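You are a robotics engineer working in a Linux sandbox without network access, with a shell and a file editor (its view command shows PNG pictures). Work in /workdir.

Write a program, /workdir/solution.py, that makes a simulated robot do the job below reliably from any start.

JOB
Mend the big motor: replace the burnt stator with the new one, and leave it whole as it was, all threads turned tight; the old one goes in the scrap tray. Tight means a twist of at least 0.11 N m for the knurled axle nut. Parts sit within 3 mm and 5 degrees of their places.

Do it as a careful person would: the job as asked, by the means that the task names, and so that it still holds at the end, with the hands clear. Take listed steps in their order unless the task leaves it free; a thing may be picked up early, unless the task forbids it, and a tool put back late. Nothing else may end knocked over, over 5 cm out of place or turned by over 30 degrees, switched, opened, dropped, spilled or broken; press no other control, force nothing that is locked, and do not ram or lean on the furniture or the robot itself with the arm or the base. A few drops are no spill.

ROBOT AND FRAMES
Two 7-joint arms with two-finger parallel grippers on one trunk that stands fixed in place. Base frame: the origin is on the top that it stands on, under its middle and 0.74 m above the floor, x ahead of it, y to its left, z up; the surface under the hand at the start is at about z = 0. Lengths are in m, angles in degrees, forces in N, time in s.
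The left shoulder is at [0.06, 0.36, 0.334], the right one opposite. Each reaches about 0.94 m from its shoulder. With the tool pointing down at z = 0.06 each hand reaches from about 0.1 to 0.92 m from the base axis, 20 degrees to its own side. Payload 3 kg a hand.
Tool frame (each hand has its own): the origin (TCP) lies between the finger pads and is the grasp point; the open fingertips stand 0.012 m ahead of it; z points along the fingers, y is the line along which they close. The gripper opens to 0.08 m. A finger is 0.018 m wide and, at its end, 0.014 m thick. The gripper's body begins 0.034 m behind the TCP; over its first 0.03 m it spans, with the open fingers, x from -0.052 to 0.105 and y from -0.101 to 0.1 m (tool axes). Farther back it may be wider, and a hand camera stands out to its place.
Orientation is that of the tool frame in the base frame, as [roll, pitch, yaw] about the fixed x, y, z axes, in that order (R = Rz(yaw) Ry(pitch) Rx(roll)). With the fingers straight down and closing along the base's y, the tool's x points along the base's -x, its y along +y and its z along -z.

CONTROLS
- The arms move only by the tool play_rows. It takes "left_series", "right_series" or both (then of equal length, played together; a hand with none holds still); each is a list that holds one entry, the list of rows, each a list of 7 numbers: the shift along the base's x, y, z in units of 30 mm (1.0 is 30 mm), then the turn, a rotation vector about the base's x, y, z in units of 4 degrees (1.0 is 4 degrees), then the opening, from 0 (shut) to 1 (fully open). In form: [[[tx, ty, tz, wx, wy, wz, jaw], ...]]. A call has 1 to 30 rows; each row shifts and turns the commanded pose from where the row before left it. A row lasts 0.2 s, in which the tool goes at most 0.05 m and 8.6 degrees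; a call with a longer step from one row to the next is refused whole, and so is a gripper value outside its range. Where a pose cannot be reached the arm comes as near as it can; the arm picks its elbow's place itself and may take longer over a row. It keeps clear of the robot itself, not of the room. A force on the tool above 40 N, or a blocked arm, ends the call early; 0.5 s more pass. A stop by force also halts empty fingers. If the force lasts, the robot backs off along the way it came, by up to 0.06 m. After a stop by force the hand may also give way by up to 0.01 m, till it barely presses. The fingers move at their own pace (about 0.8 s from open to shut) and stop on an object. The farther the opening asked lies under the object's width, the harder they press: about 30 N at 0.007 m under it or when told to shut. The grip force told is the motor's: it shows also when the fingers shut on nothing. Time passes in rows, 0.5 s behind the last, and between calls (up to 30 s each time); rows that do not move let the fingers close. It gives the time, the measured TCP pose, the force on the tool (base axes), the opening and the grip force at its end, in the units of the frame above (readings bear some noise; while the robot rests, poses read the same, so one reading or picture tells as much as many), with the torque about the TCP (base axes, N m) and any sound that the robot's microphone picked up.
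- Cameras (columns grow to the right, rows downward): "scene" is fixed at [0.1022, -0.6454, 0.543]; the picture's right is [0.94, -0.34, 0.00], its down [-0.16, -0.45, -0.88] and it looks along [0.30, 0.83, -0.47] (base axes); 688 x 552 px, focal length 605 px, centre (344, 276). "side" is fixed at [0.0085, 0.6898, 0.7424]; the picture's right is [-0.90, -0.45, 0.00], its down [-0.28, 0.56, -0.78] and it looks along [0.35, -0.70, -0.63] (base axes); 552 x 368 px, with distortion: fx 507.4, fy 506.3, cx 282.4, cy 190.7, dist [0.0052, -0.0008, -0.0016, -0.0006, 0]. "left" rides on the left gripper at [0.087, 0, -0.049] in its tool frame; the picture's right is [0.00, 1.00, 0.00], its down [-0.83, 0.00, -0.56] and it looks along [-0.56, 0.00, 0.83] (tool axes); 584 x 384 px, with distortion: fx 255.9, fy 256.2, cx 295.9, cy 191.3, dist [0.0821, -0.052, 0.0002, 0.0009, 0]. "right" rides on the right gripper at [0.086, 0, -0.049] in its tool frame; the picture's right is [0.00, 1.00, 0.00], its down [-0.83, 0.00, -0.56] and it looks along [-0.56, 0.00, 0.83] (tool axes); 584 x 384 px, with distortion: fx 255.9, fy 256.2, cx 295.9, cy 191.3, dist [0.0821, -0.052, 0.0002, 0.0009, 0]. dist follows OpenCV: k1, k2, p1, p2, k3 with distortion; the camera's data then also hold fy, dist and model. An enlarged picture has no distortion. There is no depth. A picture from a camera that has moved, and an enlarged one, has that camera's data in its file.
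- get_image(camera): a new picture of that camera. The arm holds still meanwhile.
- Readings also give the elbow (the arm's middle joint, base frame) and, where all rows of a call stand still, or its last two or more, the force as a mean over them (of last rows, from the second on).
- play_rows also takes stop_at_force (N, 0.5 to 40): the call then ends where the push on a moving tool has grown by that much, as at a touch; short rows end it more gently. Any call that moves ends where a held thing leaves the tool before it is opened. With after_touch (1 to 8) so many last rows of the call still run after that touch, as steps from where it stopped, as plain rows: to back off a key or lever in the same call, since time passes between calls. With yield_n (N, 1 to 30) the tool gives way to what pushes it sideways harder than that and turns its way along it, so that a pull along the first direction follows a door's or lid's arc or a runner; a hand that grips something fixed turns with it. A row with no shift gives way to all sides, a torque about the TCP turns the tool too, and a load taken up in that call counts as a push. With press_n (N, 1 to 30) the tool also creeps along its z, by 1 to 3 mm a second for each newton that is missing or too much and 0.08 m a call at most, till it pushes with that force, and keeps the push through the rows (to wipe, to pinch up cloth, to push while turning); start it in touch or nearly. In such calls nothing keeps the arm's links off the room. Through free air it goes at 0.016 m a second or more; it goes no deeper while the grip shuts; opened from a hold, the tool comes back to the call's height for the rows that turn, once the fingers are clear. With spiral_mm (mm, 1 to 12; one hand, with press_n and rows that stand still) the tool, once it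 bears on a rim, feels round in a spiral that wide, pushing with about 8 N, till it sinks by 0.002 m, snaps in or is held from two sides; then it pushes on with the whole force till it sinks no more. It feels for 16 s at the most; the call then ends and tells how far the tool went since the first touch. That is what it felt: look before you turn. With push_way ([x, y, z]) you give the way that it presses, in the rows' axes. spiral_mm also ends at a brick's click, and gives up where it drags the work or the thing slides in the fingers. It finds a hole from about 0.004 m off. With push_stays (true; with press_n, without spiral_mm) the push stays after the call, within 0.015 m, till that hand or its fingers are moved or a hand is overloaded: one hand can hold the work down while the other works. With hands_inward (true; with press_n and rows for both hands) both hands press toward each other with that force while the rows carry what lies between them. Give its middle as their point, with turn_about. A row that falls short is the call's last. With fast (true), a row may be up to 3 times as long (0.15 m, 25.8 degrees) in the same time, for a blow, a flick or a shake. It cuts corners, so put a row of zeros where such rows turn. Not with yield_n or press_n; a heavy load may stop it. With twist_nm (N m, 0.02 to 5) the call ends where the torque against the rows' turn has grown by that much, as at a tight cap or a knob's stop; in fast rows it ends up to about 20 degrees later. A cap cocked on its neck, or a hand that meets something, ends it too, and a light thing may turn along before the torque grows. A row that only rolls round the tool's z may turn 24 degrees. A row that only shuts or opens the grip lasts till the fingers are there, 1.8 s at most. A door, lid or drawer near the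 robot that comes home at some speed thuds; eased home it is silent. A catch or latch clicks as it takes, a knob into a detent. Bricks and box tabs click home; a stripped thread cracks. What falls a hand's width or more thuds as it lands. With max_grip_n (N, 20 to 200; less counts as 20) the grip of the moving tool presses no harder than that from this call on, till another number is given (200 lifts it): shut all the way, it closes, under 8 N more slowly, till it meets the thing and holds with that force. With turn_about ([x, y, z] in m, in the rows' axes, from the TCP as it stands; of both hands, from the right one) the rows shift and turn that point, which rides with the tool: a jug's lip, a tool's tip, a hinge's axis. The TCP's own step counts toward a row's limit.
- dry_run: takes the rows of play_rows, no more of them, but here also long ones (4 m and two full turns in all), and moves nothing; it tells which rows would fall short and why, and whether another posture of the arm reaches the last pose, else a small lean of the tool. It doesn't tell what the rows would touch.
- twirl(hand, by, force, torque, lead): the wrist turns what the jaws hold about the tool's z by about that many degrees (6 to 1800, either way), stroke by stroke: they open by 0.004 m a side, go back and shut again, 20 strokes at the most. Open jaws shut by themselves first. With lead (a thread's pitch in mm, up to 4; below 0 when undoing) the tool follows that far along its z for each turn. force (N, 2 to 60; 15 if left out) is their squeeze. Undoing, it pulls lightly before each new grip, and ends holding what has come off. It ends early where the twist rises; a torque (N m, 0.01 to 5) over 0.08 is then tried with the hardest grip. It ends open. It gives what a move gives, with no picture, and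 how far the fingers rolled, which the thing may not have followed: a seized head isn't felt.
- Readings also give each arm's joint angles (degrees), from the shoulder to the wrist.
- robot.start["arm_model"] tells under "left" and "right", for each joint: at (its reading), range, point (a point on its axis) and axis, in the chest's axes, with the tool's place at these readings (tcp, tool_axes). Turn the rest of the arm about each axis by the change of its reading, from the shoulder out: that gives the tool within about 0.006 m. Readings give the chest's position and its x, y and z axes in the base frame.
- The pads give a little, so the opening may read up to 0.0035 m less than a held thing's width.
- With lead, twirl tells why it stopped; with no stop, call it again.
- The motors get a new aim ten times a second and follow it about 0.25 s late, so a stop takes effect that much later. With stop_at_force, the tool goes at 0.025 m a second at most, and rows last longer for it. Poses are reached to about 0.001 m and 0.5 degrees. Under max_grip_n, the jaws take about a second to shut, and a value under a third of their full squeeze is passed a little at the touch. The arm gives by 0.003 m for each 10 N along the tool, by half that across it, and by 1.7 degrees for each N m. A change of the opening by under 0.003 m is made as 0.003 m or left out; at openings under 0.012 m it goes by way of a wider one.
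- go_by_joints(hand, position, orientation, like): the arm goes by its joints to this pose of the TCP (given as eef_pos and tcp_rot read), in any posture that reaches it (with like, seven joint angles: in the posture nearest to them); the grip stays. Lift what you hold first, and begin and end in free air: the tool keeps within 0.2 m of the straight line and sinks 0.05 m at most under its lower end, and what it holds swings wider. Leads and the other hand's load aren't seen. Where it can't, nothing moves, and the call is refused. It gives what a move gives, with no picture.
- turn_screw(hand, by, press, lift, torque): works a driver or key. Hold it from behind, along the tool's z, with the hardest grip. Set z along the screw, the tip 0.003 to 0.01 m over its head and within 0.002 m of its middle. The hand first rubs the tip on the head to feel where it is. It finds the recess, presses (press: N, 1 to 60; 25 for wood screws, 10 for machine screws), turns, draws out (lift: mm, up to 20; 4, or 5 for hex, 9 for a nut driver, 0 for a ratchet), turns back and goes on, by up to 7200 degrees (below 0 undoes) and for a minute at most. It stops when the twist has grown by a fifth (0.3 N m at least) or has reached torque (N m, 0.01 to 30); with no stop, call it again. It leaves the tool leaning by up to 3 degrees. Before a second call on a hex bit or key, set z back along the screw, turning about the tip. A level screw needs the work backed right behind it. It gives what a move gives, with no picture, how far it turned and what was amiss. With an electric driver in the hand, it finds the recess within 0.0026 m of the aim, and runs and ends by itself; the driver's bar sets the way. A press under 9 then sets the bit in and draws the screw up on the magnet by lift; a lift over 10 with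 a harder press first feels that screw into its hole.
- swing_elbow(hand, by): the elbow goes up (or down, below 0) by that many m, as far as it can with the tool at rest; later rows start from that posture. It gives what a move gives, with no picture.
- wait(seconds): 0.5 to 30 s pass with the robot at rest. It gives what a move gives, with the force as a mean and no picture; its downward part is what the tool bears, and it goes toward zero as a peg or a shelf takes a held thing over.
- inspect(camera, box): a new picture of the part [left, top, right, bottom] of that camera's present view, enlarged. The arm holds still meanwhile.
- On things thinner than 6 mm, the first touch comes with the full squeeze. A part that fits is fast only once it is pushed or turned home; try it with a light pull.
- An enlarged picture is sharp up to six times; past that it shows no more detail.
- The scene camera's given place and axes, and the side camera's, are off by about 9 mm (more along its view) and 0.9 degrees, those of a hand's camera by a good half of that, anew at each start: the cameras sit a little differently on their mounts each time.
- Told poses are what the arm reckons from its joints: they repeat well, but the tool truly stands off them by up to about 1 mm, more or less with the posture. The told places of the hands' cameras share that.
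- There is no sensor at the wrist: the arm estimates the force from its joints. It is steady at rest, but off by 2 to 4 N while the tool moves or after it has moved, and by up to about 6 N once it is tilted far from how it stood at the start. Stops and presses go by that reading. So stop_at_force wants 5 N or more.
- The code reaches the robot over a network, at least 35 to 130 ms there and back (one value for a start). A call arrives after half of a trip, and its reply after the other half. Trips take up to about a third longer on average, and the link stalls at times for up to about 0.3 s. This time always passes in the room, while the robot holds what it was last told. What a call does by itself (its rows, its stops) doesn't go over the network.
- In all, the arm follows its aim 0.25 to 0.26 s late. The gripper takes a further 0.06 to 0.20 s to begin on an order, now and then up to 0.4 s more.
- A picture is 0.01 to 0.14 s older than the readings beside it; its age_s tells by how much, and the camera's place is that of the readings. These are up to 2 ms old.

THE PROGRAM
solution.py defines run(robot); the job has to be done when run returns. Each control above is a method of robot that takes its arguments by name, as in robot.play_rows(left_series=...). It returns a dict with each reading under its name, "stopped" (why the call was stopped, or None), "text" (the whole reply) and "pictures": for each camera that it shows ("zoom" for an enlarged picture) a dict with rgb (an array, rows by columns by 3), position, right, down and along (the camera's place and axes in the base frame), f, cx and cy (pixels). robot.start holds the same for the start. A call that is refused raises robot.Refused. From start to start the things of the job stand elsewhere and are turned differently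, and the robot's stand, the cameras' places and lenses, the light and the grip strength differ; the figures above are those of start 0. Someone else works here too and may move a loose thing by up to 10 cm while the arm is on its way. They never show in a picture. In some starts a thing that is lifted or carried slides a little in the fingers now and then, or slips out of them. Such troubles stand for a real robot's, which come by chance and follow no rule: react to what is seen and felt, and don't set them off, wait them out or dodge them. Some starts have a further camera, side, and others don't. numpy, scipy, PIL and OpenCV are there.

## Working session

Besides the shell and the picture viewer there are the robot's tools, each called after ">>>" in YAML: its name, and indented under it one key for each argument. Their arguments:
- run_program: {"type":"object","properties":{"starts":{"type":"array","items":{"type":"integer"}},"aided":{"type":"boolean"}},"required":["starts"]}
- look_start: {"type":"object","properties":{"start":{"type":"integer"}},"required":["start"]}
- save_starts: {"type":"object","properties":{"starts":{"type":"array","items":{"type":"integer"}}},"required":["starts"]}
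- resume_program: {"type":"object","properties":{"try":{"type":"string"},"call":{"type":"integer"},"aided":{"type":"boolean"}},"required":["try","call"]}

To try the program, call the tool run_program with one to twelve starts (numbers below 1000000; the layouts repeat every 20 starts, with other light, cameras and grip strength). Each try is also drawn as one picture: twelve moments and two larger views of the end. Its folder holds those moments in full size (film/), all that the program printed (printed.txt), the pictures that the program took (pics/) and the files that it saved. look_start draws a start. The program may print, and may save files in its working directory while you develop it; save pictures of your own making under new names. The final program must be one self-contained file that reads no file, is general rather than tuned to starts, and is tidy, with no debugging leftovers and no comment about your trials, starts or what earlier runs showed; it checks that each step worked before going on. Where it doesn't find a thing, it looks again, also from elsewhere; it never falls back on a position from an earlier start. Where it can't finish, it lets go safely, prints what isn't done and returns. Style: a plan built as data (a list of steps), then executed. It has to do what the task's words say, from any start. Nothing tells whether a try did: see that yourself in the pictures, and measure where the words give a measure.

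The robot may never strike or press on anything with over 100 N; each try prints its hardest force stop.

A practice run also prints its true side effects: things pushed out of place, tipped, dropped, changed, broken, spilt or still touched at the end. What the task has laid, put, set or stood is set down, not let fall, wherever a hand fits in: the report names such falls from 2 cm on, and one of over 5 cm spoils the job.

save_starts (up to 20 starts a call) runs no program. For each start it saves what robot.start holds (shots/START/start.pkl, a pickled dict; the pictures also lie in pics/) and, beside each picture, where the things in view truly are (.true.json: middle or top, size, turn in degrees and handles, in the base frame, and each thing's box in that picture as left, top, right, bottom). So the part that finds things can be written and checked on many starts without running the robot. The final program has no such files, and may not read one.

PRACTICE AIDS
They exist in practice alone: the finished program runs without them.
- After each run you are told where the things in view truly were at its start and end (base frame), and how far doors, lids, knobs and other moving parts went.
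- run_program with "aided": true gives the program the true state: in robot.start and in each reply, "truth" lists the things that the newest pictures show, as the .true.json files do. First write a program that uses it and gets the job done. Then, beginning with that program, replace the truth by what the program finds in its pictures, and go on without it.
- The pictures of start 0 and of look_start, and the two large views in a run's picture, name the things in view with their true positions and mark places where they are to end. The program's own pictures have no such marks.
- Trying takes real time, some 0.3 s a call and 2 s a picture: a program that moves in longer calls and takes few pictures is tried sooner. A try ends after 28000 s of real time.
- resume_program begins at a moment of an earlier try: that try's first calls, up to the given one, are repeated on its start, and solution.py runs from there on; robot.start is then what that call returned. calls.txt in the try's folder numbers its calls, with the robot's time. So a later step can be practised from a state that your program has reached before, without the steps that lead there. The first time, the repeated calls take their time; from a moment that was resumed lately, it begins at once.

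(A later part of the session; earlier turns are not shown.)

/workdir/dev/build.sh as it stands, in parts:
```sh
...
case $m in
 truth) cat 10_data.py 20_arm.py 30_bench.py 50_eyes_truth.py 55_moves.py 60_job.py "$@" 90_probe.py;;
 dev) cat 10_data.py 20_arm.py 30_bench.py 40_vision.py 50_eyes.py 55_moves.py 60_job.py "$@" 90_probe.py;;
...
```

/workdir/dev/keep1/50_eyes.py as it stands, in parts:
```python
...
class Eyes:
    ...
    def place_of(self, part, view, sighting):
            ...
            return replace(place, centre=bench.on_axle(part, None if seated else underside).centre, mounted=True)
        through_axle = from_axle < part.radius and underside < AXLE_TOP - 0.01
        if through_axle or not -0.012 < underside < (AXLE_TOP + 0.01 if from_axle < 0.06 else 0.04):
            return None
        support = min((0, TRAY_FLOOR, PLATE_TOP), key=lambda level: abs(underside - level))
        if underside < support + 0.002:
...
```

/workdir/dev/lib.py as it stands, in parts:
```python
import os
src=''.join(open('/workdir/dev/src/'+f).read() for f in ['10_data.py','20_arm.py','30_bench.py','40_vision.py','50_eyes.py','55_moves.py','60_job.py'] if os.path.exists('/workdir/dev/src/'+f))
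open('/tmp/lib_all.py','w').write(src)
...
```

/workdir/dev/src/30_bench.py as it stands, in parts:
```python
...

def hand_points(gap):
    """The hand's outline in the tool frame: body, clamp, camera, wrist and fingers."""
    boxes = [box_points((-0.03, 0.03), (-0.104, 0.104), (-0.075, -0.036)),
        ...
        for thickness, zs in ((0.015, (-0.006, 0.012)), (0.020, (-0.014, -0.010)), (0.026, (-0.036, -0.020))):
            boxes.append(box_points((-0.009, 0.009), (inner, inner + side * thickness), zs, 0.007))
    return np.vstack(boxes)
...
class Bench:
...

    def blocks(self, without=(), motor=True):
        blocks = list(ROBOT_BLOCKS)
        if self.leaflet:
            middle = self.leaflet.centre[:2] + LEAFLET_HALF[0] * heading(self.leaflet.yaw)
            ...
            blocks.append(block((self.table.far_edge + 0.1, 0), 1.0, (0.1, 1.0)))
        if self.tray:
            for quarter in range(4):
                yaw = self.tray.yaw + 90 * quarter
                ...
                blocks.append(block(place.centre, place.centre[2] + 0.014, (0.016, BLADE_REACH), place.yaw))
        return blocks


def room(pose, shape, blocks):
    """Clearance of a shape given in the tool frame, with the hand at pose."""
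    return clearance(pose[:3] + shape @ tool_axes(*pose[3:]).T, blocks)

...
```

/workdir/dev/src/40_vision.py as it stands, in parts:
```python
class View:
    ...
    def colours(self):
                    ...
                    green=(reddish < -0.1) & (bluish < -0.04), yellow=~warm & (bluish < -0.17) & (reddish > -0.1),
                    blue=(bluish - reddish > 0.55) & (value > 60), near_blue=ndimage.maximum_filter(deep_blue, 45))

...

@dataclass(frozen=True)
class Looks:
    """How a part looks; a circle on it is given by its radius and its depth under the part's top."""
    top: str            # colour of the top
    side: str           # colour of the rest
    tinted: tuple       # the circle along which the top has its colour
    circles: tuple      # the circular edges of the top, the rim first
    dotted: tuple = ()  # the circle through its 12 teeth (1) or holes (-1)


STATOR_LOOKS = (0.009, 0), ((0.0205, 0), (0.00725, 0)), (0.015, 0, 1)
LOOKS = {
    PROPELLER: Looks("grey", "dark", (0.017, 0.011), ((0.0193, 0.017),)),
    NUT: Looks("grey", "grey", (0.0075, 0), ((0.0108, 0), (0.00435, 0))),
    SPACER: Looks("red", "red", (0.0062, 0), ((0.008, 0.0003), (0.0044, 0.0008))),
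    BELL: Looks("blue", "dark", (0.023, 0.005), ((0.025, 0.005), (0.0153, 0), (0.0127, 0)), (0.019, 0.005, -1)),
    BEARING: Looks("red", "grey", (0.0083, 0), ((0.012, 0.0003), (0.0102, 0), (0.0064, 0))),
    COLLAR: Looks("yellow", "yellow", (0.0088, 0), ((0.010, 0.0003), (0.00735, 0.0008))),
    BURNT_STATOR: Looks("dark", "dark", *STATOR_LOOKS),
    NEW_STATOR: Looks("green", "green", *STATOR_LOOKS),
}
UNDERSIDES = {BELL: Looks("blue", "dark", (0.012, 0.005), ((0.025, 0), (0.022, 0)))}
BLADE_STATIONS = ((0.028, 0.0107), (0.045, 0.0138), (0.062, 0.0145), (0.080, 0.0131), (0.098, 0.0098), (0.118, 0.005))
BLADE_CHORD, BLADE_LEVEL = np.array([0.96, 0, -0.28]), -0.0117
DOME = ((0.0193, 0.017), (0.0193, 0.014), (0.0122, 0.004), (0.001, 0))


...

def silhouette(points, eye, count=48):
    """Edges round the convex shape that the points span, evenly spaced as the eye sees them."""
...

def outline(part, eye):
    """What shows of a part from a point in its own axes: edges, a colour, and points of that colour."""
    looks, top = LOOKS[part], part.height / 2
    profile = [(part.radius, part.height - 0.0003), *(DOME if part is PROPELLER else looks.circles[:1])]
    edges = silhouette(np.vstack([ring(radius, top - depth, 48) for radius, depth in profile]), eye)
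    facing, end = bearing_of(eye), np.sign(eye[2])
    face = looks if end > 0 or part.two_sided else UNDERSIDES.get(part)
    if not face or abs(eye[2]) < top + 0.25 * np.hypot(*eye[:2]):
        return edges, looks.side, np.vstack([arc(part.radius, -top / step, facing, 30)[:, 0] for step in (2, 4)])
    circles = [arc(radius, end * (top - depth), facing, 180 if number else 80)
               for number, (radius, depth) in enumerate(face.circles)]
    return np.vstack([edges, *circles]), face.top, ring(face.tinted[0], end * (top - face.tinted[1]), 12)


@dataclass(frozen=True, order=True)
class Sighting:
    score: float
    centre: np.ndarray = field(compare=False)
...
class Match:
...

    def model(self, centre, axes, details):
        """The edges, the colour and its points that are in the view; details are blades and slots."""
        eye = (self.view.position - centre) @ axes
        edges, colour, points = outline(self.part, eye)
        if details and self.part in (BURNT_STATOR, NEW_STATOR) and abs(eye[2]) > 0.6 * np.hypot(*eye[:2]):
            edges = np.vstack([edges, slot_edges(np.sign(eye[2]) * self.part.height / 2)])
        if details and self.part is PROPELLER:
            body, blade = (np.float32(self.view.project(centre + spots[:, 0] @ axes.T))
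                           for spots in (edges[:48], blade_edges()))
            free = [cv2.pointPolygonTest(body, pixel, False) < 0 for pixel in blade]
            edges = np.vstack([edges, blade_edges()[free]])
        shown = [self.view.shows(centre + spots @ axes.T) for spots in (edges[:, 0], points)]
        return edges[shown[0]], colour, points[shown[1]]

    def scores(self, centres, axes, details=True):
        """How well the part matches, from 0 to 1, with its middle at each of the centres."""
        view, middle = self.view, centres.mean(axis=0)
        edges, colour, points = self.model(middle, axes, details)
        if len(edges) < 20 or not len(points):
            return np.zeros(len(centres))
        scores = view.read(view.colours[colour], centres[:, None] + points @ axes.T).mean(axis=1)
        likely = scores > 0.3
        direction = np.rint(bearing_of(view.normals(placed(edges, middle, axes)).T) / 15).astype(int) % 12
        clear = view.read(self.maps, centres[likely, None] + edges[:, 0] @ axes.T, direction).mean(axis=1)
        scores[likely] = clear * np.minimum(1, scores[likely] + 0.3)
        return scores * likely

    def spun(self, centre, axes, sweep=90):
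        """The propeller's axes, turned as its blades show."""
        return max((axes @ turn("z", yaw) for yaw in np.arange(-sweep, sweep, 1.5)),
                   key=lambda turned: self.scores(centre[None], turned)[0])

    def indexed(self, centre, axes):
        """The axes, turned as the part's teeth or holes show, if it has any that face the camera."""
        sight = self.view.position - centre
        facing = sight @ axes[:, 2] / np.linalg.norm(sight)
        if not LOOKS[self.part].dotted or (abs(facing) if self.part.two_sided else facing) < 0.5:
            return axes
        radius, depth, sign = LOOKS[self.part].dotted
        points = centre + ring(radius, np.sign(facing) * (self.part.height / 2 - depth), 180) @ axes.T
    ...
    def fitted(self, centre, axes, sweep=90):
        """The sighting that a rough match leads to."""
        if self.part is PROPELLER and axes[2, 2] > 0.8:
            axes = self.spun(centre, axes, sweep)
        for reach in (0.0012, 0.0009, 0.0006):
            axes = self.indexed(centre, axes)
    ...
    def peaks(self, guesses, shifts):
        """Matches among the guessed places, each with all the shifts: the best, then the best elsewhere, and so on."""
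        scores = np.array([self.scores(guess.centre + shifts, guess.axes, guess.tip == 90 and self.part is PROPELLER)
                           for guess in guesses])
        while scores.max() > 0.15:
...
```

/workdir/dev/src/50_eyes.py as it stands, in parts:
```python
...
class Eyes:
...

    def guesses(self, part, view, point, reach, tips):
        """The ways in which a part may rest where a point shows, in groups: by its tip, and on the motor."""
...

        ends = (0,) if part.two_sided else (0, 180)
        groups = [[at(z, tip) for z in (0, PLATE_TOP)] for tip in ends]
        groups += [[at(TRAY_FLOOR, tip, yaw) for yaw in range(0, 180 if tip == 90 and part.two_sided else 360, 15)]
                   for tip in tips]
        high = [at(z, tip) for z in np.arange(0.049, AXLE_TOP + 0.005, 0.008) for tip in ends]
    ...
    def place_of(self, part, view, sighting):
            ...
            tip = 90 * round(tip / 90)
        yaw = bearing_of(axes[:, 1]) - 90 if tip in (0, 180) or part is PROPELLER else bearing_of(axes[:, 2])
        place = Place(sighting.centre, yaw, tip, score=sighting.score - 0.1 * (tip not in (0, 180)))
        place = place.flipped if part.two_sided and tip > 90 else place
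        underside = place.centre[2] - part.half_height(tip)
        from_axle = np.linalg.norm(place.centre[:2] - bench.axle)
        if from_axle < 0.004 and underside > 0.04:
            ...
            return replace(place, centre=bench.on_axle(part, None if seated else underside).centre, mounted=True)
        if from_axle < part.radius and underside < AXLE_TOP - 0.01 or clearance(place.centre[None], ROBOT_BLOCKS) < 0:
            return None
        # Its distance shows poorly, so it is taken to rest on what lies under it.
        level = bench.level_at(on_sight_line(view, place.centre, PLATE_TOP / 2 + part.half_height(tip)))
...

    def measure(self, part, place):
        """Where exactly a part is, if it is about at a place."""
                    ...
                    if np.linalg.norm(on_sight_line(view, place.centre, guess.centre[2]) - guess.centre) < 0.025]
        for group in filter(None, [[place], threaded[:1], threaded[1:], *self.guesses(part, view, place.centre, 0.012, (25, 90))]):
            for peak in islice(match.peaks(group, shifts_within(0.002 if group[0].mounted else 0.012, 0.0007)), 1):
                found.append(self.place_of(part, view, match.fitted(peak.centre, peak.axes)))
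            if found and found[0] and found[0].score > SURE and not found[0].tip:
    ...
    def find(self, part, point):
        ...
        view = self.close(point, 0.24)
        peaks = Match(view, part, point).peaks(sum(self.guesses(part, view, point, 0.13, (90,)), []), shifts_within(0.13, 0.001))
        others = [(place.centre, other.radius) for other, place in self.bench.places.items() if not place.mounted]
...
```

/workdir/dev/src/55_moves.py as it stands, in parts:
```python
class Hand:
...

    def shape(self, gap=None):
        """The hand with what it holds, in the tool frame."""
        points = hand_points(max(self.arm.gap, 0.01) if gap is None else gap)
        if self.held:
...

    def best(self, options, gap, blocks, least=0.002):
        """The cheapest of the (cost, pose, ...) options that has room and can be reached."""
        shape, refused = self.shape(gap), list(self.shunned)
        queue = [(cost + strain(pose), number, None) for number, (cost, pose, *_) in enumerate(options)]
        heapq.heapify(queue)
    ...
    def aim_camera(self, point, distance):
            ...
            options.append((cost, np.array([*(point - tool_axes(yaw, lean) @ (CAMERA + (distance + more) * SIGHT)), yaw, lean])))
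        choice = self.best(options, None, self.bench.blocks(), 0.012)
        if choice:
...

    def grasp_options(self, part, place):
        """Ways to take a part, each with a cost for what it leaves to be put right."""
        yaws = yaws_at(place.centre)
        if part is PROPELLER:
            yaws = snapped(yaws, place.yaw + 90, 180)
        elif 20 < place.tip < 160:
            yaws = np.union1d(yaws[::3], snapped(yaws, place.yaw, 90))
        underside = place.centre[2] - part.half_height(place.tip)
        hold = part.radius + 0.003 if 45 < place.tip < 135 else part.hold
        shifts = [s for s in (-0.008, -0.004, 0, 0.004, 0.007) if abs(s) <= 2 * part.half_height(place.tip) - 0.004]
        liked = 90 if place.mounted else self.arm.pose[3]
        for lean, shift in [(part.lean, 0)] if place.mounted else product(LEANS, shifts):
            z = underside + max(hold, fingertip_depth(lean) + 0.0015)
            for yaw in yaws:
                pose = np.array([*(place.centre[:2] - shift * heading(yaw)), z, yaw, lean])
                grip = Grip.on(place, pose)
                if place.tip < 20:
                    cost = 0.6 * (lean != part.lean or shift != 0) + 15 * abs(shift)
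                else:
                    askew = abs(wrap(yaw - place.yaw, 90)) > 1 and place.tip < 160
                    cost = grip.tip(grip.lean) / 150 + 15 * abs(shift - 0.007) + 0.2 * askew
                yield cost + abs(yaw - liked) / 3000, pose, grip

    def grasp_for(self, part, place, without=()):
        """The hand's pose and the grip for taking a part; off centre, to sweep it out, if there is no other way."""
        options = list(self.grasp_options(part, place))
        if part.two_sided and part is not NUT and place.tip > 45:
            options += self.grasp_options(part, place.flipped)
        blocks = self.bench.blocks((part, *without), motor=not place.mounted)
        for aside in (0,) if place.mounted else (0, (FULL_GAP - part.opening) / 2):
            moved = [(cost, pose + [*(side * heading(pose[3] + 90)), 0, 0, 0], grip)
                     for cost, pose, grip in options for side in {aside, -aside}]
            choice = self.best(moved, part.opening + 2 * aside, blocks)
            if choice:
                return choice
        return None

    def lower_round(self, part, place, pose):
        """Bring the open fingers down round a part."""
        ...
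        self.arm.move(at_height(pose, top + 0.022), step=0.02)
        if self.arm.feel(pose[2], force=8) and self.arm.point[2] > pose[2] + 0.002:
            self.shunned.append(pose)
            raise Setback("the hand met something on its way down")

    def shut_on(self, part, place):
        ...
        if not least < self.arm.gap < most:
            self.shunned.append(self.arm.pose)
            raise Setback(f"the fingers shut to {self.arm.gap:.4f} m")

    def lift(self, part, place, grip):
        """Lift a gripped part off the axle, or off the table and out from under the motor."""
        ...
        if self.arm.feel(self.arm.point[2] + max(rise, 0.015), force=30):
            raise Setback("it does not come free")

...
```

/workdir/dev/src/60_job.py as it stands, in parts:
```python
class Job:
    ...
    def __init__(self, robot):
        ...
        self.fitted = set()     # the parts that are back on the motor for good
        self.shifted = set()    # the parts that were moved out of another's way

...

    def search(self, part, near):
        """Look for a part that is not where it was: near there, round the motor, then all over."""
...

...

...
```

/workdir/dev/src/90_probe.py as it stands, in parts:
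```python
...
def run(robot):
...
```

```bash
cd /workdir/dev; cat > /tmp/e.py <<'EOF'
import sys; sys.path.insert(0,'/workdir/dev')
from sub import *
between('40_vision.py','def outline(part, eye):','@dataclass(frozen=True, order=True)','''def outline(part, eye):
    """What shows of a part from a point in its own axes: its edges, and colours with points that have them."""
    looks, top = LOOKS[part], part.height / 2
    profile = [(part.radius, part.height - 0.0003), *(DOME if part is PROPELLER else looks.circles[:1])]
    edges = silhouette(np.vstack([ring(radius, top - depth, 48) for radius, depth in profile]), eye)
    facing, end = bearing_of(eye), np.sign(eye[2])
    side = looks.side, np.vstack([arc(part.radius, -top / step, facing, 30)[:, 0] for step in (2, 4)])
    face = looks if end > 0 or part.two_sided else UNDERSIDES[part]
    if abs(eye[2]) < top + 0.25 * np.hypot(*eye[:2]):
        return edges, [side]
    circles = [arc(radius, end * (top - depth), facing, 180 if number else 80)
               for number, (radius, depth) in enumerate(face.circles)]
    tinted = ring(face.tinted[0], end * (top - face.tinted[1]), 12)
    return np.vstack([edges, *circles]), [(face.top, tinted), side if face.top == face.side else ("glare", tinted)]


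''')
sub('40_vision.py',
 ('UNDERSIDES = {BELL: Looks("blue", "dark", (0.012, 0.005), ((0.025, 0), (0.022, 0)))}\n','''UNDERSIDES = {
    PROPELLER: Looks("dark", "dark", (0.012, 0), ((0.0193, 0), (0.0165, 0))),
    BELL: Looks("blue", "dark", (0.012, 0.005), ((0.025, 0), (0.022, 0))),
}
'''),
 ('''    BURNT_STATOR: Looks("dark", "dark",''','''    BURNT_STATOR: Looks("dark", "brown",'''),
 ('''                    blue=(bluish - reddish > 0.55) & (value > 60), near_blue''','''                    brown=(value < 150) & (reddish > 0) & (bluish < 0.02) & ~warm, glare=self.picture["rgb"].min(axis=-1) > 230,
                    blue=(bluish - reddish > 0.55) & (value > 60), near_blue'''),
 ('''def silhouette(''','''def knurl_edges(facing):
    """Edges along a nut's side, which is ribbed all over."""
    points = np.vstack([arc(NUT.radius, z, facing, 40)[:, 0] for z in (-0.003, 0.003)])
    return np.stack([points, 0 * points + [0, 0, 1]], axis=1)


def silhouette('''))
between('40_vision.py','    def model(self, centre','    def indexed(','''    def model(self, centre, axes, details):
        """The edges and the coloured points that are in the view; details are blades and slots."""
        eye = (self.view.position - centre) @ axes
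        edges, tints = outline(self.part, eye)
        if self.part is NUT and abs(axes[2, 2]) < 0.5:
            edges = np.vstack([edges, knurl_edges(bearing_of(eye))])
        if details and self.part in (BURNT_STATOR, NEW_STATOR) and abs(eye[2]) > 0.6 * np.hypot(*eye[:2]):
            edges = np.vstack([edges, slot_edges(np.sign(eye[2]) * self.part.height / 2)])
        if details and self.part is PROPELLER:
            body, blade = (np.float32(self.view.project(centre + spots[:, 0] @ axes.T))
                           for spots in (edges[:48], blade_edges()))
            free = [cv2.pointPolygonTest(body, pixel, False) < 0 for pixel in blade]
            edges = np.vstack([edges, blade_edges()[free]])
        tints = [(colour, points[self.view.shows(centre + points @ axes.T)]) for colour, points in tints]
        return edges[self.view.shows(centre + edges[:, 0] @ axes.T)], [tint for tint in tints if len(tint[1])]

    def scores(self, centres, axes, details=True):
        """How well the part matches, from 0 to 1, with its middle at each of the centres."""
        view, middle = self.view, centres.mean(axis=0)
        edges, tints = self.model(middle, axes, details)
        if len(edges) < 20 or not tints:
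            return np.zeros(len(centres))
        scores = np.max([view.read(view.colours[colour], centres[:, None] + points @ axes.T).mean(axis=1)
                         for colour, points in tints], axis=0)
        likely = scores > 0.3
        direction = np.rint(bearing_of(view.normals(placed(edges, middle, axes)).T) / 15).astype(int) % 12
        clear = view.read(self.maps, centres[likely, None] + edges[:, 0] @ axes.T, direction)
        # A part on its side has a plain outline, so no stretch of that may be missing.
        poorest = ndimage.uniform_filter1d(clear, 14, mode="wrap").min(axis=1, initial=1)
        weight = 0.4 * (abs(axes[2, 2]) < 0.5)
        scores[likely] = ((1 - weight) * clear.mean(axis=1) + weight * poorest) * np.minimum(1, scores[likely] + 0.3)
        return scores * likely

    def spun(self, centre, axes, sweep=90):
        """The propeller's axes, turned as its blades show."""
        return max((turn("z", yaw) @ axes for yaw in np.arange(-sweep, sweep, 1.5)),
                   key=lambda turned: self.scores(centre[None], turned)[0])

''')
sub('40_vision.py',
 ('''        if self.part is PROPELLER and axes[2, 2] > 0.8:
            axes = self.spun(centre, axes, sweep)''','''        if self.part is PROPELLER:
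            axes = self.spun(centre, axes, sweep if axes[2, 2] > 0.8 else 15)'''),
 ('''        scores = np.array([self.scores(guess.centre + shifts, guess.axes, guess.tip == 90 and self.part is PROPELLER)
                           for guess in guesses])''','''        scores = np.array([self.scores(guess.centre + shifts, guess.axes, details=False) for guess in guesses])'''))
sub('50_eyes.py',
 ('''        yaw = bearing_of(axes[:, 1]) - 90 if tip in (0, 180) or part is PROPELLER else bearing_of(axes[:, 2])
        place = Place(sighting.centre, yaw, tip, score=sighting.score - 0.1 * (tip not in (0, 180)))
''','''        yaw = bearing_of(axes[:, 1]) - 90
        if tip % 180:
            yaw = snapped(yaw, bearing_of(axes[:, 2]), 180)[0] + 0 if False else bearing_of(axes[:, 2])
        place = Place(sighting.centre, yaw, tip, score=sighting.score - 0.04 * (bool(tip % 180) + bool(tip % 90)))
'''),
 ('''            yaw = snapped(yaw, bearing_of(axes[:, 2]), 180)[0] + 0 if False else bearing_of(axes[:, 2])
''','''            yaw = snapped(bearing_of(axes[:, 2]), yaw, 180 * (part is PROPELLER))[0]
'''),
 ('''        if from_axle < part.radius and underside < AXLE_TOP - 0.01 or clearance(place.centre[None], ROBOT_BLOCKS) < 0:
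            return None
''','''        through_axle = from_axle < part.radius and underside < AXLE_TOP - 0.01
        if through_axle or from_axle > WORK_RADIUS or clearance(place.centre[None], bench.fixtures()) < 0:
            return None
'''),
 ('''        for group in filter(None, [[place], threaded[:1], threaded[1:], *self.guesses(part, view, place.centre, 0.012, (25, 90))]):
            for peak in islice(match.peaks(group, shifts_within(0.002 if group[0].mounted else 0.012, 0.0007)), 1):
''','''        reach = max(0.012, part.radius)
        for group in filter(None, [[place], threaded[:1], threaded[1:], *self.guesses(part, view, place.centre, reach)]):
            for peak in islice(match.peaks(group, shifts_within(0.002 if group[0].mounted else reach, 0.0007)), 1):
'''),
 ("    def guesses(self, part, view, point, reach, tips):","    def guesses(self, part, view, point, reach):"),
 ("                   for tip in tips]","                   for tip in (25, 90, 118)[:3 if part is PROPELLER else 2]]"),
 ("self.guesses(part, view, point, 0.13, (90,))","self.guesses(part, view, point, 0.13)"))
sub('30_bench.py',
 ('''    def blocks(self, without=(), motor=True):
        blocks = list(ROBOT_BLOCKS)
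''','''    def fixtures(self):
        """The obstacles that are no part of the job: the robot, the leaflet and the wall."""
        blocks = list(ROBOT_BLOCKS)
'''),
 ('''        if self.tray:
            for quarter''','''        return blocks

    def blocks(self, without=(), motor=True):
        blocks = self.fixtures()
        if self.tray:
            for quarter'''))
EOF
python3 /tmp/e.py; time timeout 570 python3 t_lie.py
```

```text
propeller pos 00 00 38 40/8 40/9 42/6 43 44 44/8 48 59/8
propeller neg 00 00 00 00 37 40 44 46 51
knurled nut pos 00 00 00 00 00 00 36/6 37 38 38/3 39 39 41 41 43 44 45 46 46 47 47 48 48 52
knurled nut neg 00 00 00 00 00 00 00 00 00 00 00 00 00 00 00 00 00 00 00 00 00 00 00 00 00 00 00 00 00 00 00 00 00 00 00 00 00 00 00 00 00 00 00 00 36 36 37 42 43 51 56 56 62
red spacer neg 00
bell pos 00 00 45/15 51/11 55 66 74 74
bell neg 00 00 00 00 00
bearing neg 00 00 00 00 00 00 00 40
burnt stator pos 00 44 60
burnt stator neg 00 00 00 00 00 00 00 00 00 00 00 00 00 00 00 00 00 00 00 00 00 00 00 00 00 00 00 00 00 00 00 00 37 37 40 41 42 77
53 bad of 160
real	0m57.080s
user	1m43.861s
sys	0m2.282s
```

View /tmp/m.png

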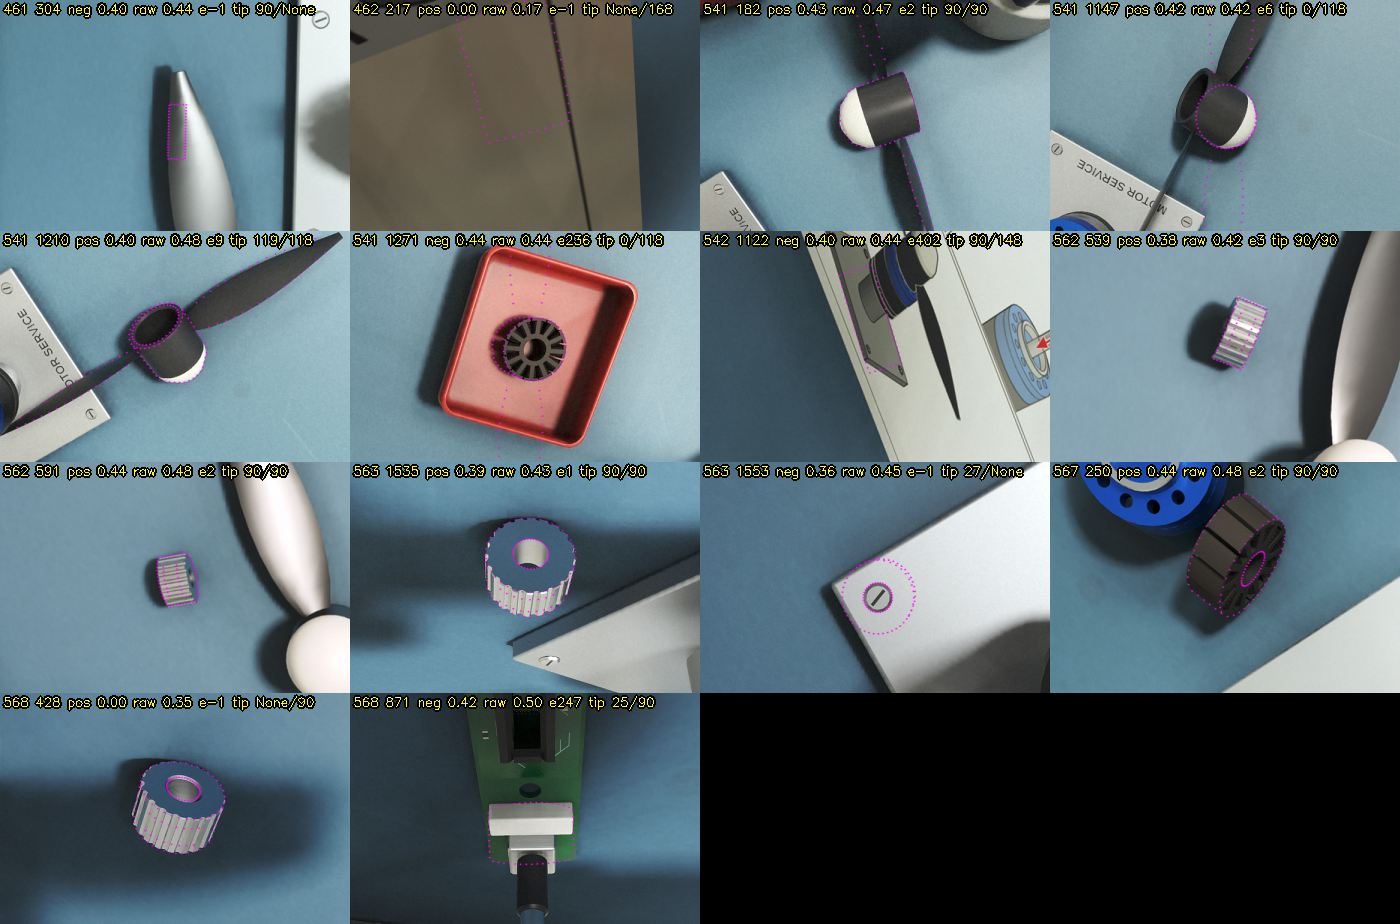

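```bash
cd /workdir/dev; cat > /tmp/e.py <<'EOF'
import sys; sys.path.insert(0,'/workdir/dev')
from sub import *
sub('40_vision.py',
 ('''        # A part on its side has a plain outline, so no stretch of that may be missing.
''','''        # A bare outline or an odd tilt is easily mimicked, so then no stretch of edge may be missing.
'''),
 ("weight = 0.4 * (abs(axes[2, 2]) < 0.5)","weight = 0.3 * (len(tints) == 1 if abs(axes[2, 2]) < 0.5 else abs(axes[2, 2]) < 0.97)"))
between('50_eyes.py','        through_axle = ','    def measure(','''        through_axle = from_axle < part.radius and underside < AXLE_TOP - 0.01
        taken = any(np.linalg.norm(place.centre[:2] - its.centre[:2]) < 0.6 * other.radius and underside < its.centre[2]
                    for other, its in bench.places.items() if other is not part and not its.mounted)
        if through_axle or taken or from_axle > WORK_RADIUS or clearance(place.centre[None], bench.fixtures()) < 0:
            return None
        # Its distance shows poorly, so it is taken to rest on what lies under it.
        level = bench.level_at(on_sight_line(view, place.centre, PLATE_TOP / 2 + part.half_height(tip)))
        level *= not tip % 90 or underside > level / 2
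        if abs(underside - level) < 0.012 and not (part is PROPELLER and tip > 90):
            return replace(place, centre=on_sight_line(view, place.centre, level + part.half_height(tip)))
        return place if -0.012 < underside < (AXLE_TOP + 0.01 if from_axle < 0.06 else 0.04) else None

''')
sub('30_bench.py',
 ('''def hand_points(gap):
    """The hand's outline in the tool frame: body, clamp, camera, wrist and fingers."""''','''def hand_points(gap, sweep=0.0):
    """The hand's outline in the tool frame: body, clamp, camera, wrist, and fingers that sweep in from the gap."""'''),
 ("(inner, inner + side * thickness)","(inner - side * sweep, inner + side * thickness)"))
between('55_moves.py','    def grasp_options(','    def lower_round(','''    def grasp_options(self, part, place):
        """Ways to take a part, each with a cost for what it leaves to be put right."""
        yaws, lying = yaws_at(place.centre), 20 < place.tip < 160
        if part is PROPELLER:
            yaws = snapped(yaws, place.yaw + 90 * (not lying), 180)
        elif lying:
            yaws = np.union1d(yaws[::3], snapped(yaws, place.yaw, 90))
        underside = max(0, place.centre[2] - part.half_height(place.tip))
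        hold = part.radius + 0.003 if 45 < place.tip < 135 else part.hold
        most = min(max(0.007, part.height / 4), 2 * part.half_height(place.tip) - 0.004)
        liked = 90 if place.mounted else self.arm.pose[3]
        for lean, shift in [(part.lean, 0)] if place.mounted else product(LEANS, np.linspace(-most, most, 5)):
            z = underside + max(hold, fingertip_depth(lean) + 0.0015)
            for yaw in yaws:
                pose = np.array([*(place.centre[:2] + shift * heading(yaw)), z, yaw, lean])
                grip = Grip.on(place, pose)
                cost = 30 * abs(shift - most * lying * place.axes[:2, 2] @ heading(yaw))
                if place.tip < 20:
                    cost += 0.6 * (lean != part.lean or shift != 0)
                else:
                    cost += grip.tip(grip.lean) / 30 + 0.2 * (lying and abs(wrap(yaw - place.yaw, 90)) > 1)
                yield cost + abs(yaw - liked) / 3000, pose, grip

    def grasp_for(self, part, place, without=()):
        """The hand's pose and the grip for taking a part; off centre, to sweep it from under the motor, if need be."""
        options = list(self.grasp_options(part, place))
        if part.two_sided and part is not NUT and place.tip > 45:
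            options += self.grasp_options(part, place.flipped)
        blocks = self.bench.blocks((part, *without), motor=not place.mounted)
        choice = self.best(options, hand_points(part.opening), blocks)
        if choice or place.mounted or self.bench.level_at(place.centre) != PLATE_TOP:
            return choice
        aside = (FULL_GAP - part.opening) / 2
        options = [(cost, pose + [*(side * aside * heading(pose[3] + 90)), 0, 0, 0], grip)
                   for cost, pose, grip in options for side in (-1, 1)]
        return self.best(options, hand_points(FULL_GAP, sweep=aside), blocks)

''')
sub('55_moves.py',
 ('''    def best(self, options, gap, blocks, least=0.002):
        """The cheapest of the (cost, pose, ...) options that has room and can be reached."""
        shape, refused = self.shape(gap), list(self.shunned)
''','''    def best(self, options, shape, blocks, least=0.002):
        """The cheapest of the (cost, pose, ...) options that has room for a shape and can be reached."""
        refused = list(self.shunned)
'''),
 ('''    def shape(self, gap=None):
        """The hand with what it holds, in the tool frame."""
        points = hand_points(max(self.arm.gap, 0.01) if gap is None else gap)''','''    def shape(self, wider=0.0):
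        """The hand with what it holds, in the tool frame."""
        points = hand_points(max(self.arm.gap + wider, 0.01))'''),
 ("self.best(options, None, ","self.best(options, self.shape(), "),
 ('''        if self.arm.feel(pose[2], force=8) and self.arm.point[2] > pose[2] + 0.002:
            self.shunned.append(pose)
            raise Setback("the hand met something on its way down")''','''        self.arm.feel(pose[2], force=8)
        if self.arm.point[2] > pose[2] + 0.002:
            self.shunned.append(pose)
            raise Setback("the hand did not get down round it")'''))
sub('60_job.py',
 ("self.arm.gap + RELEASE, ","self.hand.shape(RELEASE), "),
 ("self.hand.best(options, None, ","self.hand.best(options, self.hand.shape(), "),
 ('''            pose, grip = self.hover_over(part)
            seen = self.look_at(part)
''','''            pose, grip = self.hover_over(part)
            poised, seen = self.arm.pose, self.look_at(part)
'''),
 ('''                pose = pose + [*shift, 0, 0]
''','''                if np.any(self.arm.pose != poised):
                    self.hand.travel(poised)
                pose = pose + [*shift, 0, 0]
'''),
 ('''                if clearance(spot[None], blocks) < part.radius + 0.028 or not bench.table.is_bare(spot[None], 0.03):
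                    continue
''','''                space = clearance(spot[None], blocks)
                if space < part.radius + 0.028 or not bench.table.is_bare(spot[None], 0.03):
                    continue
                cramped = 4 * max(0, 0.12 - space) * (grip.tip(grip.lean) > 45)
'''),
 ("                    yield way + 2 * sum(","                    yield way + cramped + 2 * sum("))
sub('x_drop2.py',("0.07, self.bench","hand_points(0.07), self.bench"))
sub('x_drop.py',("0.07, self.bench","hand_points(0.07), self.bench"))
EOF
python3 /tmp/e.py; time timeout 570 python3 t_lie.py; cat > t_reg.py <<'EOF'
"""regression: all looks of ordinary runs"""
from t_show import *
import multiprocessing as mp
def one(r):
    L=load(r); cal=logged_cal(r); white=white_of(L); out=[]
    for s in L:
        if 'measure' not in s['path'] and 'in_hand' not in s['path']: continue
        p=BYNAME[s['loc']['part']]; t=truth(s).get(TRUE[p])
        if not t or t['tilt']>3 or 'find' in s['path']: continue
        hand='in_hand' in s['path']
        if not hand and np.linalg.norm(s['loc']['place']['centre']-true_pose(t))>.008: continue
        e,p,t,got,res=redo(r,s,L,cal,white)
        c=None if not res else e.arm.point+e.arm.axes@res.offset if hand else res.centre
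        out.append((p.name,hand,max(got).score if got else 0,1000*np.linalg.norm(c-true_pose(t)) if res else 99,r,s['n']))
    return out
with mp.Pool(2) as P: R=sum(P.map(one,runs(sys.argv[1].split(','))),[])
for name in BYNAME:
    print(f"{name:13s}",*(f"{'hand' if h else 'look'} n{len(x)} score {np.percentile(x[:,0],[0,5,50]).round(2)} err {np.percentile(x[:,1],[50,95,100]).round(1)}" for h in(False,True) for x in [np.array([r[2:4] for r in R if r[:2]==(name,h)])]))
print([(r[4],r[5],r[0],round(float(r[2]),2),round(float(r[3]),1)) for r in R if r[2]<.45 or r[3]>3.5])
EOF
time timeout 570 python3 t_reg.py 033
```

```text
propeller pos 42 46/8 46 47/9 48 51 52 52/8 54 54/4 61/3
propeller neg 00 00 00 00 37 40 44 46 51
knurled nut pos 00 00 38/3 38 38 40 40/3 41 41 41 42 44 46 47 47 47 49 49 49 49 50 50 51 53
knurled nut neg 00 00 00 00 00 00 00 00 00 00 00 00 00 00 00 00 00 00 00 00 00 00 00 00 00 00 00 00 00 00 00 00 00 00 00 00 00 00 00 00 00 00 00 37 38 38 39 41 43 51 56 56 62
red spacer neg 36
bell pos 00 00 44 47/15 51/11 59 67 74
bell neg 00 00 00 00 00
bearing neg 00 00 00 00 00 00 38 41
burnt stator pos 00 00 61
burnt stator neg 00 00 00 00 00 00 00 00 00 00 00 00 00 00 00 00 00 00 00 00 00 00 00 00 00 00 00 00 00 00 00 00 37 40 42 43 44 77
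47 bad of 160
propeller     look n50 score [0.54 0.57 0.66] err [0.7 1.5 1.6] hand n30 score [0.44 0.48 0.63] err [0.8 1.7 1.7]
knurled nut   look n50 score [0.48 0.52 0.6 ] err [0.5 1.4 1.6] hand n30 score [0.53 0.54 0.64] err [0.8 1.6 1.7]
red spacer    look n40 score [0.59 0.6  0.74] err [0.5 1.3 1.5] hand n30 score [0.7  0.72 0.77] err [1.  2.1 2.2]
bell          look n40 score [0.71 0.74 0.78] err [0.5 1.7 2. ] hand n30 score [0.73 0.74 0.78] err [1.  1.9 2.2]
bearing       look n40 score [0.68 0.7  0.73] err [0.5 1.7 1.8] hand n30 score [0.66 0.67 0.76] err [1.2 1.8 2.3]
brass collar  look n44 score [0.58 0.6  0.77] err [0.5 1.7 2.2] hand n32 score [0.56 0.56 0.69] err [0.9 1.8 1.8]
burnt stator  look n31 score [0.56 0.6  0.75] err [0.9 1.5 1.6] hand n10 score [0.61 0.64 0.71] err [0.7 1.7 1.8]
new stator    look n31 score [0.63 0.66 0.76] err [0.9 1.5 1.7] hand n20 score [0.68 0.71 0.74] err [0.6 2.1 2.3]
[('033_start57', 128, 'propeller', 0.44, 0.6)]
real	0m57.569s
user	1m45.477s
sys	0m2.289s

real	0m36.010s
user	0m57.881s
sys	0m2.483s
```

```bash
cd /workdir/dev; python3 - <<'EOF'
from sub import *
sub('40_vision.py',('Looks("dark", "brown",','Looks("brown", "brown",'))
s=open('t_lie.py').read()
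s=s.replace("(sc<.45 or err>4 or","(sc<.37 or err>10 or").replace("sc>.36)","sc>.40)").replace("B=B[::len(B)//17+1][:16]","B=B[:24]").replace(",4,.6)",",6,.42)")
open('t_lie.py','w').write(s)
EOF
timeout 570 python3 t_reg.py 033 | grep burnt; timeout 570 python3 t_lie.py | grep "burnt\|bad"
```

```text
burnt stator  look n31 score [0.56 0.6  0.75] err [0.9 1.5 1.6] hand n10 score [0.61 0.64 0.71] err [0.7 1.7 1.8]
burnt stator pos 00 00 61
burnt stator neg 00 00 00 00 00 00 00 00 00 00 00 00 00 00 00 00 00 00 00 00 00 00 00 00 00 00 00 00 00 00 00 00 00 40 42 43 44 77
23 bad of 160
```

View /tmp/m.png

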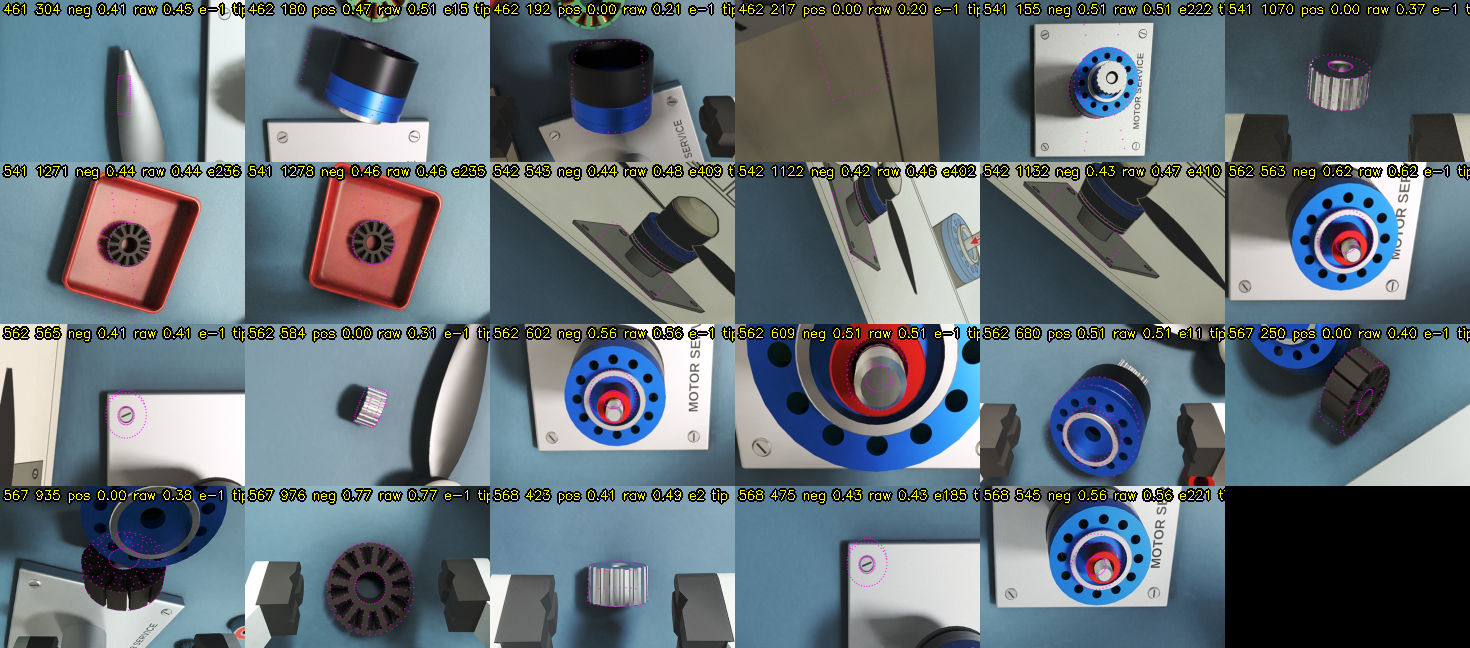

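```bash
cd /workdir/dev; cat > /tmp/e.py <<'EOF'
import sys; sys.path.insert(0,'/workdir/dev')
from sub import *
between('40_vision.py','@dataclass(frozen=True)\nclass Looks','BLADE_STATIONS','''@dataclass(frozen=True)
class Looks:
    """How a part looks from one end; a circle on it is given by its radius and its depth under that end."""
    face: tuple         # the end's colour, and a circle along which it has it
    side: tuple         # the side's colour, and a depth at which it has it
    circles: tuple      # the circular edges of the end, the rim first
    dotted: tuple = ()  # the circle through its 12 teeth (1) or holes (-1)


STATOR_EDGES = ((0.0205, 0), (0.00725, 0)), (0.015, 0, 1)
LOOKS = {
    PROPELLER: Looks(("grey", 0.017, 0.011), ("dark", 0.03), ((0.0193, 0.017),)),
    NUT: Looks(("grey", 0.0075, 0), ("grey", 0.006), ((0.0108, 0), (0.00435, 0))),
    SPACER: Looks(("red", 0.0062, 0), ("red", 0.007), ((0.008, 0.0003), (0.0044, 0.0008))),
    BELL: Looks(("blue", 0.023, 0.005), ("blue", 0.012), ((0.025, 0.005), (0.0153, 0), (0.0127, 0)), (0.019, 0.005, -1)),
    BEARING: Looks(("red", 0.0083, 0), ("grey", 0.004), ((0.012, 0.0003), (0.0102, 0), (0.0064, 0))),
    COLLAR: Looks(("yellow", 0.0088, 0), ("yellow", 0.004), ((0.010, 0.0003), (0.00735, 0.0008))),
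    BURNT_STATOR: Looks(("brown", 0.009, 0), ("brown", 0.007), *STATOR_EDGES),
    NEW_STATOR: Looks(("green", 0.009, 0), ("green", 0.007), *STATOR_EDGES),
}
UNDERSIDES = {
    PROPELLER: replace(LOOKS[PROPELLER], face=("dark", 0.012, 0), circles=((0.0193, 0), (0.0165, 0))),
    BELL: replace(LOOKS[BELL], face=("blue", 0.012, 0.005), circles=((0.025, 0), (0.022, 0))),
}
''')
between('40_vision.py','    facing, end = bearing_of(eye)','@dataclass(frozen=True, order=True)','''    facing, end, aside = bearing_of(eye), np.sign(eye[2]), np.hypot(*eye[:2])
    side_colour, depth = looks.side
    side = side_colour, np.vstack([arc(part.radius, top - depth + more, facing, 40)[:, 0] for more in (-0.002, 0.002)])
    if abs(eye[2]) < top + 0.25 * aside:
        return edges, [side]
    looks = looks if end > 0 or part.two_sided else UNDERSIDES[part]
    circles = [arc(radius, end * (top - depth), facing, 180 if number else 80)
               for number, (radius, depth) in enumerate(looks.circles)]
    colour, radius, depth = looks.face
    face = ring(radius, end * (top - depth), 12)
    # A shiny end may mirror a lamp or the table.
    instead = side if side_colour == colour and aside > 0.5 * abs(eye[2]) else ("glare", face)
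    return np.vstack([edges, *circles]), [(colour, face), instead]


''')
sub('40_vision.py',("np.minimum(1, scores[likely] + 0.3)","np.minimum(1, scores[likely] + 0.2)"),
 ("for reach in (0.0012, 0.0009, 0.0006):","for reach in (0.002, 0.0012, 0.0009, 0.0006)[int(axes[2, 2] > 0.97):]:"))
sub('50_eyes.py',("yaw in range(0, 180 if tip == 90 and part.two_sided else 360, 15)]","yaw in range(0, 180 if tip == 90 and part.two_sided else 360, step)]"),
 ("        ends = (0,) if part.two_sided else (0, 180)\n","        ends, step = (0,) if part.two_sided else (0, 180), round(0.15 / part.radius)\n"))
between('60_job.py','        sightings = []','    def look_for(','''        sightings, earlier = [], self.sought.setdefault(part, [])

        def trust(seen):
            return seen.score - 0.08 * sum(np.linalg.norm(seen.centre - centre) < 0.008 for centre in earlier)

        for point in [near[:2], *round_motor, *all_over]:
            for rough in self.eyes.find(part, point) if self.hand.aim_camera(point, FAR) else []:
                self.hand.aim_camera(rough.centre, NEAR + part.height)
                sightings += filter(None, [self.eyes.measure(part, rough)])
                if any(trust(seen) > SURE for seen in sightings):
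                    break
            if any(trust(seen) > SURE for seen in sightings):
                break
        if not sightings:
            raise Unfinished(f"the {part.name} is nowhere to be seen")
        best = max(sightings, key=trust)
        earlier.append(best.centre)
        return best

''')
between('60_job.py','    def search(','    def look_for(','''    def sightings(self, part, near):
        """Places where a part seems to be: near a point, round the motor, then all over."""
        round_motor = [self.bench.axle + 0.07 * heading(angle) for angle in (270, 150, 30)]
        all_over = sorted(np.array([*product((0.1, 0.28, 0.46), (-0.35, -0.15, 0.05, 0.25, 0.45))]),
                          key=lambda point: np.linalg.norm(point - near[:2]))
        for point in [near[:2], *round_motor, *all_over]:
            if np.linalg.norm(point - self.bench.axle) < WORK_RADIUS and self.hand.aim_camera(point, FAR):
                for rough in self.eyes.find(part, point):
                    self.hand.aim_camera(rough.centre, NEAR + part.height)
                    yield from filter(None, [self.eyes.measure(part, rough)])

    def search(self, part, near):
        """Look for a part that is not where it was, with less trust in what an earlier search came up with."""
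        print(f"  looking for the {part.name}")
        self.bench.places.pop(part, None)
        best, most = None, 0
        for seen in self.sightings(part, near):
            trust = seen.score - 0.08 * sum(np.linalg.norm(seen.centre - centre) < 0.008 for centre in self.found[part])
            if trust > most:
                best, most = seen, trust
            if trust > SURE:
                break
        if not best:
            raise Unfinished(f"the {part.name} is nowhere to be seen")
        self.found[part].append(best.centre)
        return best

''')
sub('60_job.py',("        self.shifted = set() ","        self.found = {part: [] for part in LOOKS}   # where searches have ended\n        self.shifted = set() "),
 ("LOOKS[part].top","LOOKS[part].face[0]"))
sub('55_moves.py',('''            self.shunned.append(self.arm.pose)
''','''            self.shunned.append(self.arm.pose)
            if not place.mounted:
                del self.bench.places[part]
'''),
('''            raise Setback("it does not come free")''','''            self.arm.held_gap, self.bench.places[part] = None, place
            raise Setback("it does not come free")'''))
EOF
python3 /tmp/e.py; grep -l "come free" ../runs/*/log.txt; timeout 570 python3 t_reg.py 033; timeout 570 python3 t_lie.py
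```

```text
propeller     look n50 score [0.54 0.57 0.66] err [0.7 1.5 1.6] hand n30 score [0.44 0.48 0.63] err [0.8 1.7 1.7]
knurled nut   look n50 score [0.49 0.52 0.6 ] err [0.5 1.4 1.6] hand n30 score [0.53 0.54 0.64] err [0.8 1.6 1.7]
red spacer    look n40 score [0.59 0.6  0.74] err [0.5 1.3 1.5] hand n30 score [0.7  0.72 0.77] err [1.  2.1 2.2]
bell          look n40 score [0.71 0.74 0.78] err [0.5 1.7 2. ] hand n30 score [0.73 0.74 0.78] err [1.  1.9 2.2]
bearing       look n40 score [0.67 0.69 0.73] err [0.5 1.7 1.8] hand n30 score [0.66 0.67 0.76] err [1.2 1.8 2.3]
brass collar  look n44 score [0.58 0.6  0.77] err [0.5 1.7 2.2] hand n32 score [0.56 0.56 0.69] err [0.9 1.8 1.8]
burnt stator  look n31 score [0.56 0.6  0.75] err [0.9 1.5 1.6] hand n10 score [0.61 0.64 0.71] err [0.7 1.7 1.8]
new stator    look n31 score [0.63 0.66 0.76] err [0.9 1.5 1.7] hand n20 score [0.68 0.71 0.74] err [0.6 2.1 2.3]
[('033_start57', 128, 'propeller', 0.44, 0.6)]
propeller pos 44 44 46 47/7 48/8 51 53 54/8 55 56 60
propeller neg 00 00 00 00 00 00 00 44 46
knurled nut pos 00 00 39 39 39 39/3 40/3 42 45 46 47 48 48 48 49 49 49 49 50 50 52 53 54 57
knurled nut neg 00 00 00 00 00 00 00 00 00 00 00 00 00 00 00 00 00 00 00 00 00 00 00 00 00 00 00 00 00 00 00 00 00 00 00 00 00 00 00 00 00 00 00 00 00 38 38 39 41 41 43 45 50
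red spacer neg 36
bell pos 00 42/11 49/11 63 65 67 69 79
bell neg 00 00 00 00 00
bearing neg 00 00 00 00 00 38 38 41
burnt stator pos 00 57 62
burnt stator neg 00 00 00 00 00 00 00 00 00 00 00 00 00 00 00 00 00 00 00 00 00 00 00 00 00 00 00 00 00 00 00 00 00 00 38 41 47 77
17 bad of 160
```

```bash
cd /workdir/dev; sed -i 's/^SAID = 12/SAID = 8/' src/x_drop2.py; python3 - <<'EOF'
from sub import *
sub('90_probe.py',('"  spiral", "  HEARD"','"  spiral", "  HEARD", "  WRONG", "  MISSED"'))
EOF
./build.sh dev x_drop2.py; cat > rep.sh <<'EOF'
#!/bin/bash
# rep.sh run start fromstep [n]
sed -n "/^step $3:/,\$p" /workdir/runs/$1_start$2/log.txt | grep -v "\.measure\|\.truehand\|WRONG\|MISSED\|None None" | sed 's/array//; s/, False//; s/knurled //; s/burnt /b/; s/brass //' | cut -c1-130 | head -${4:-30}
EOF
chmod +x rep.sh
```

```text
(no output)
```

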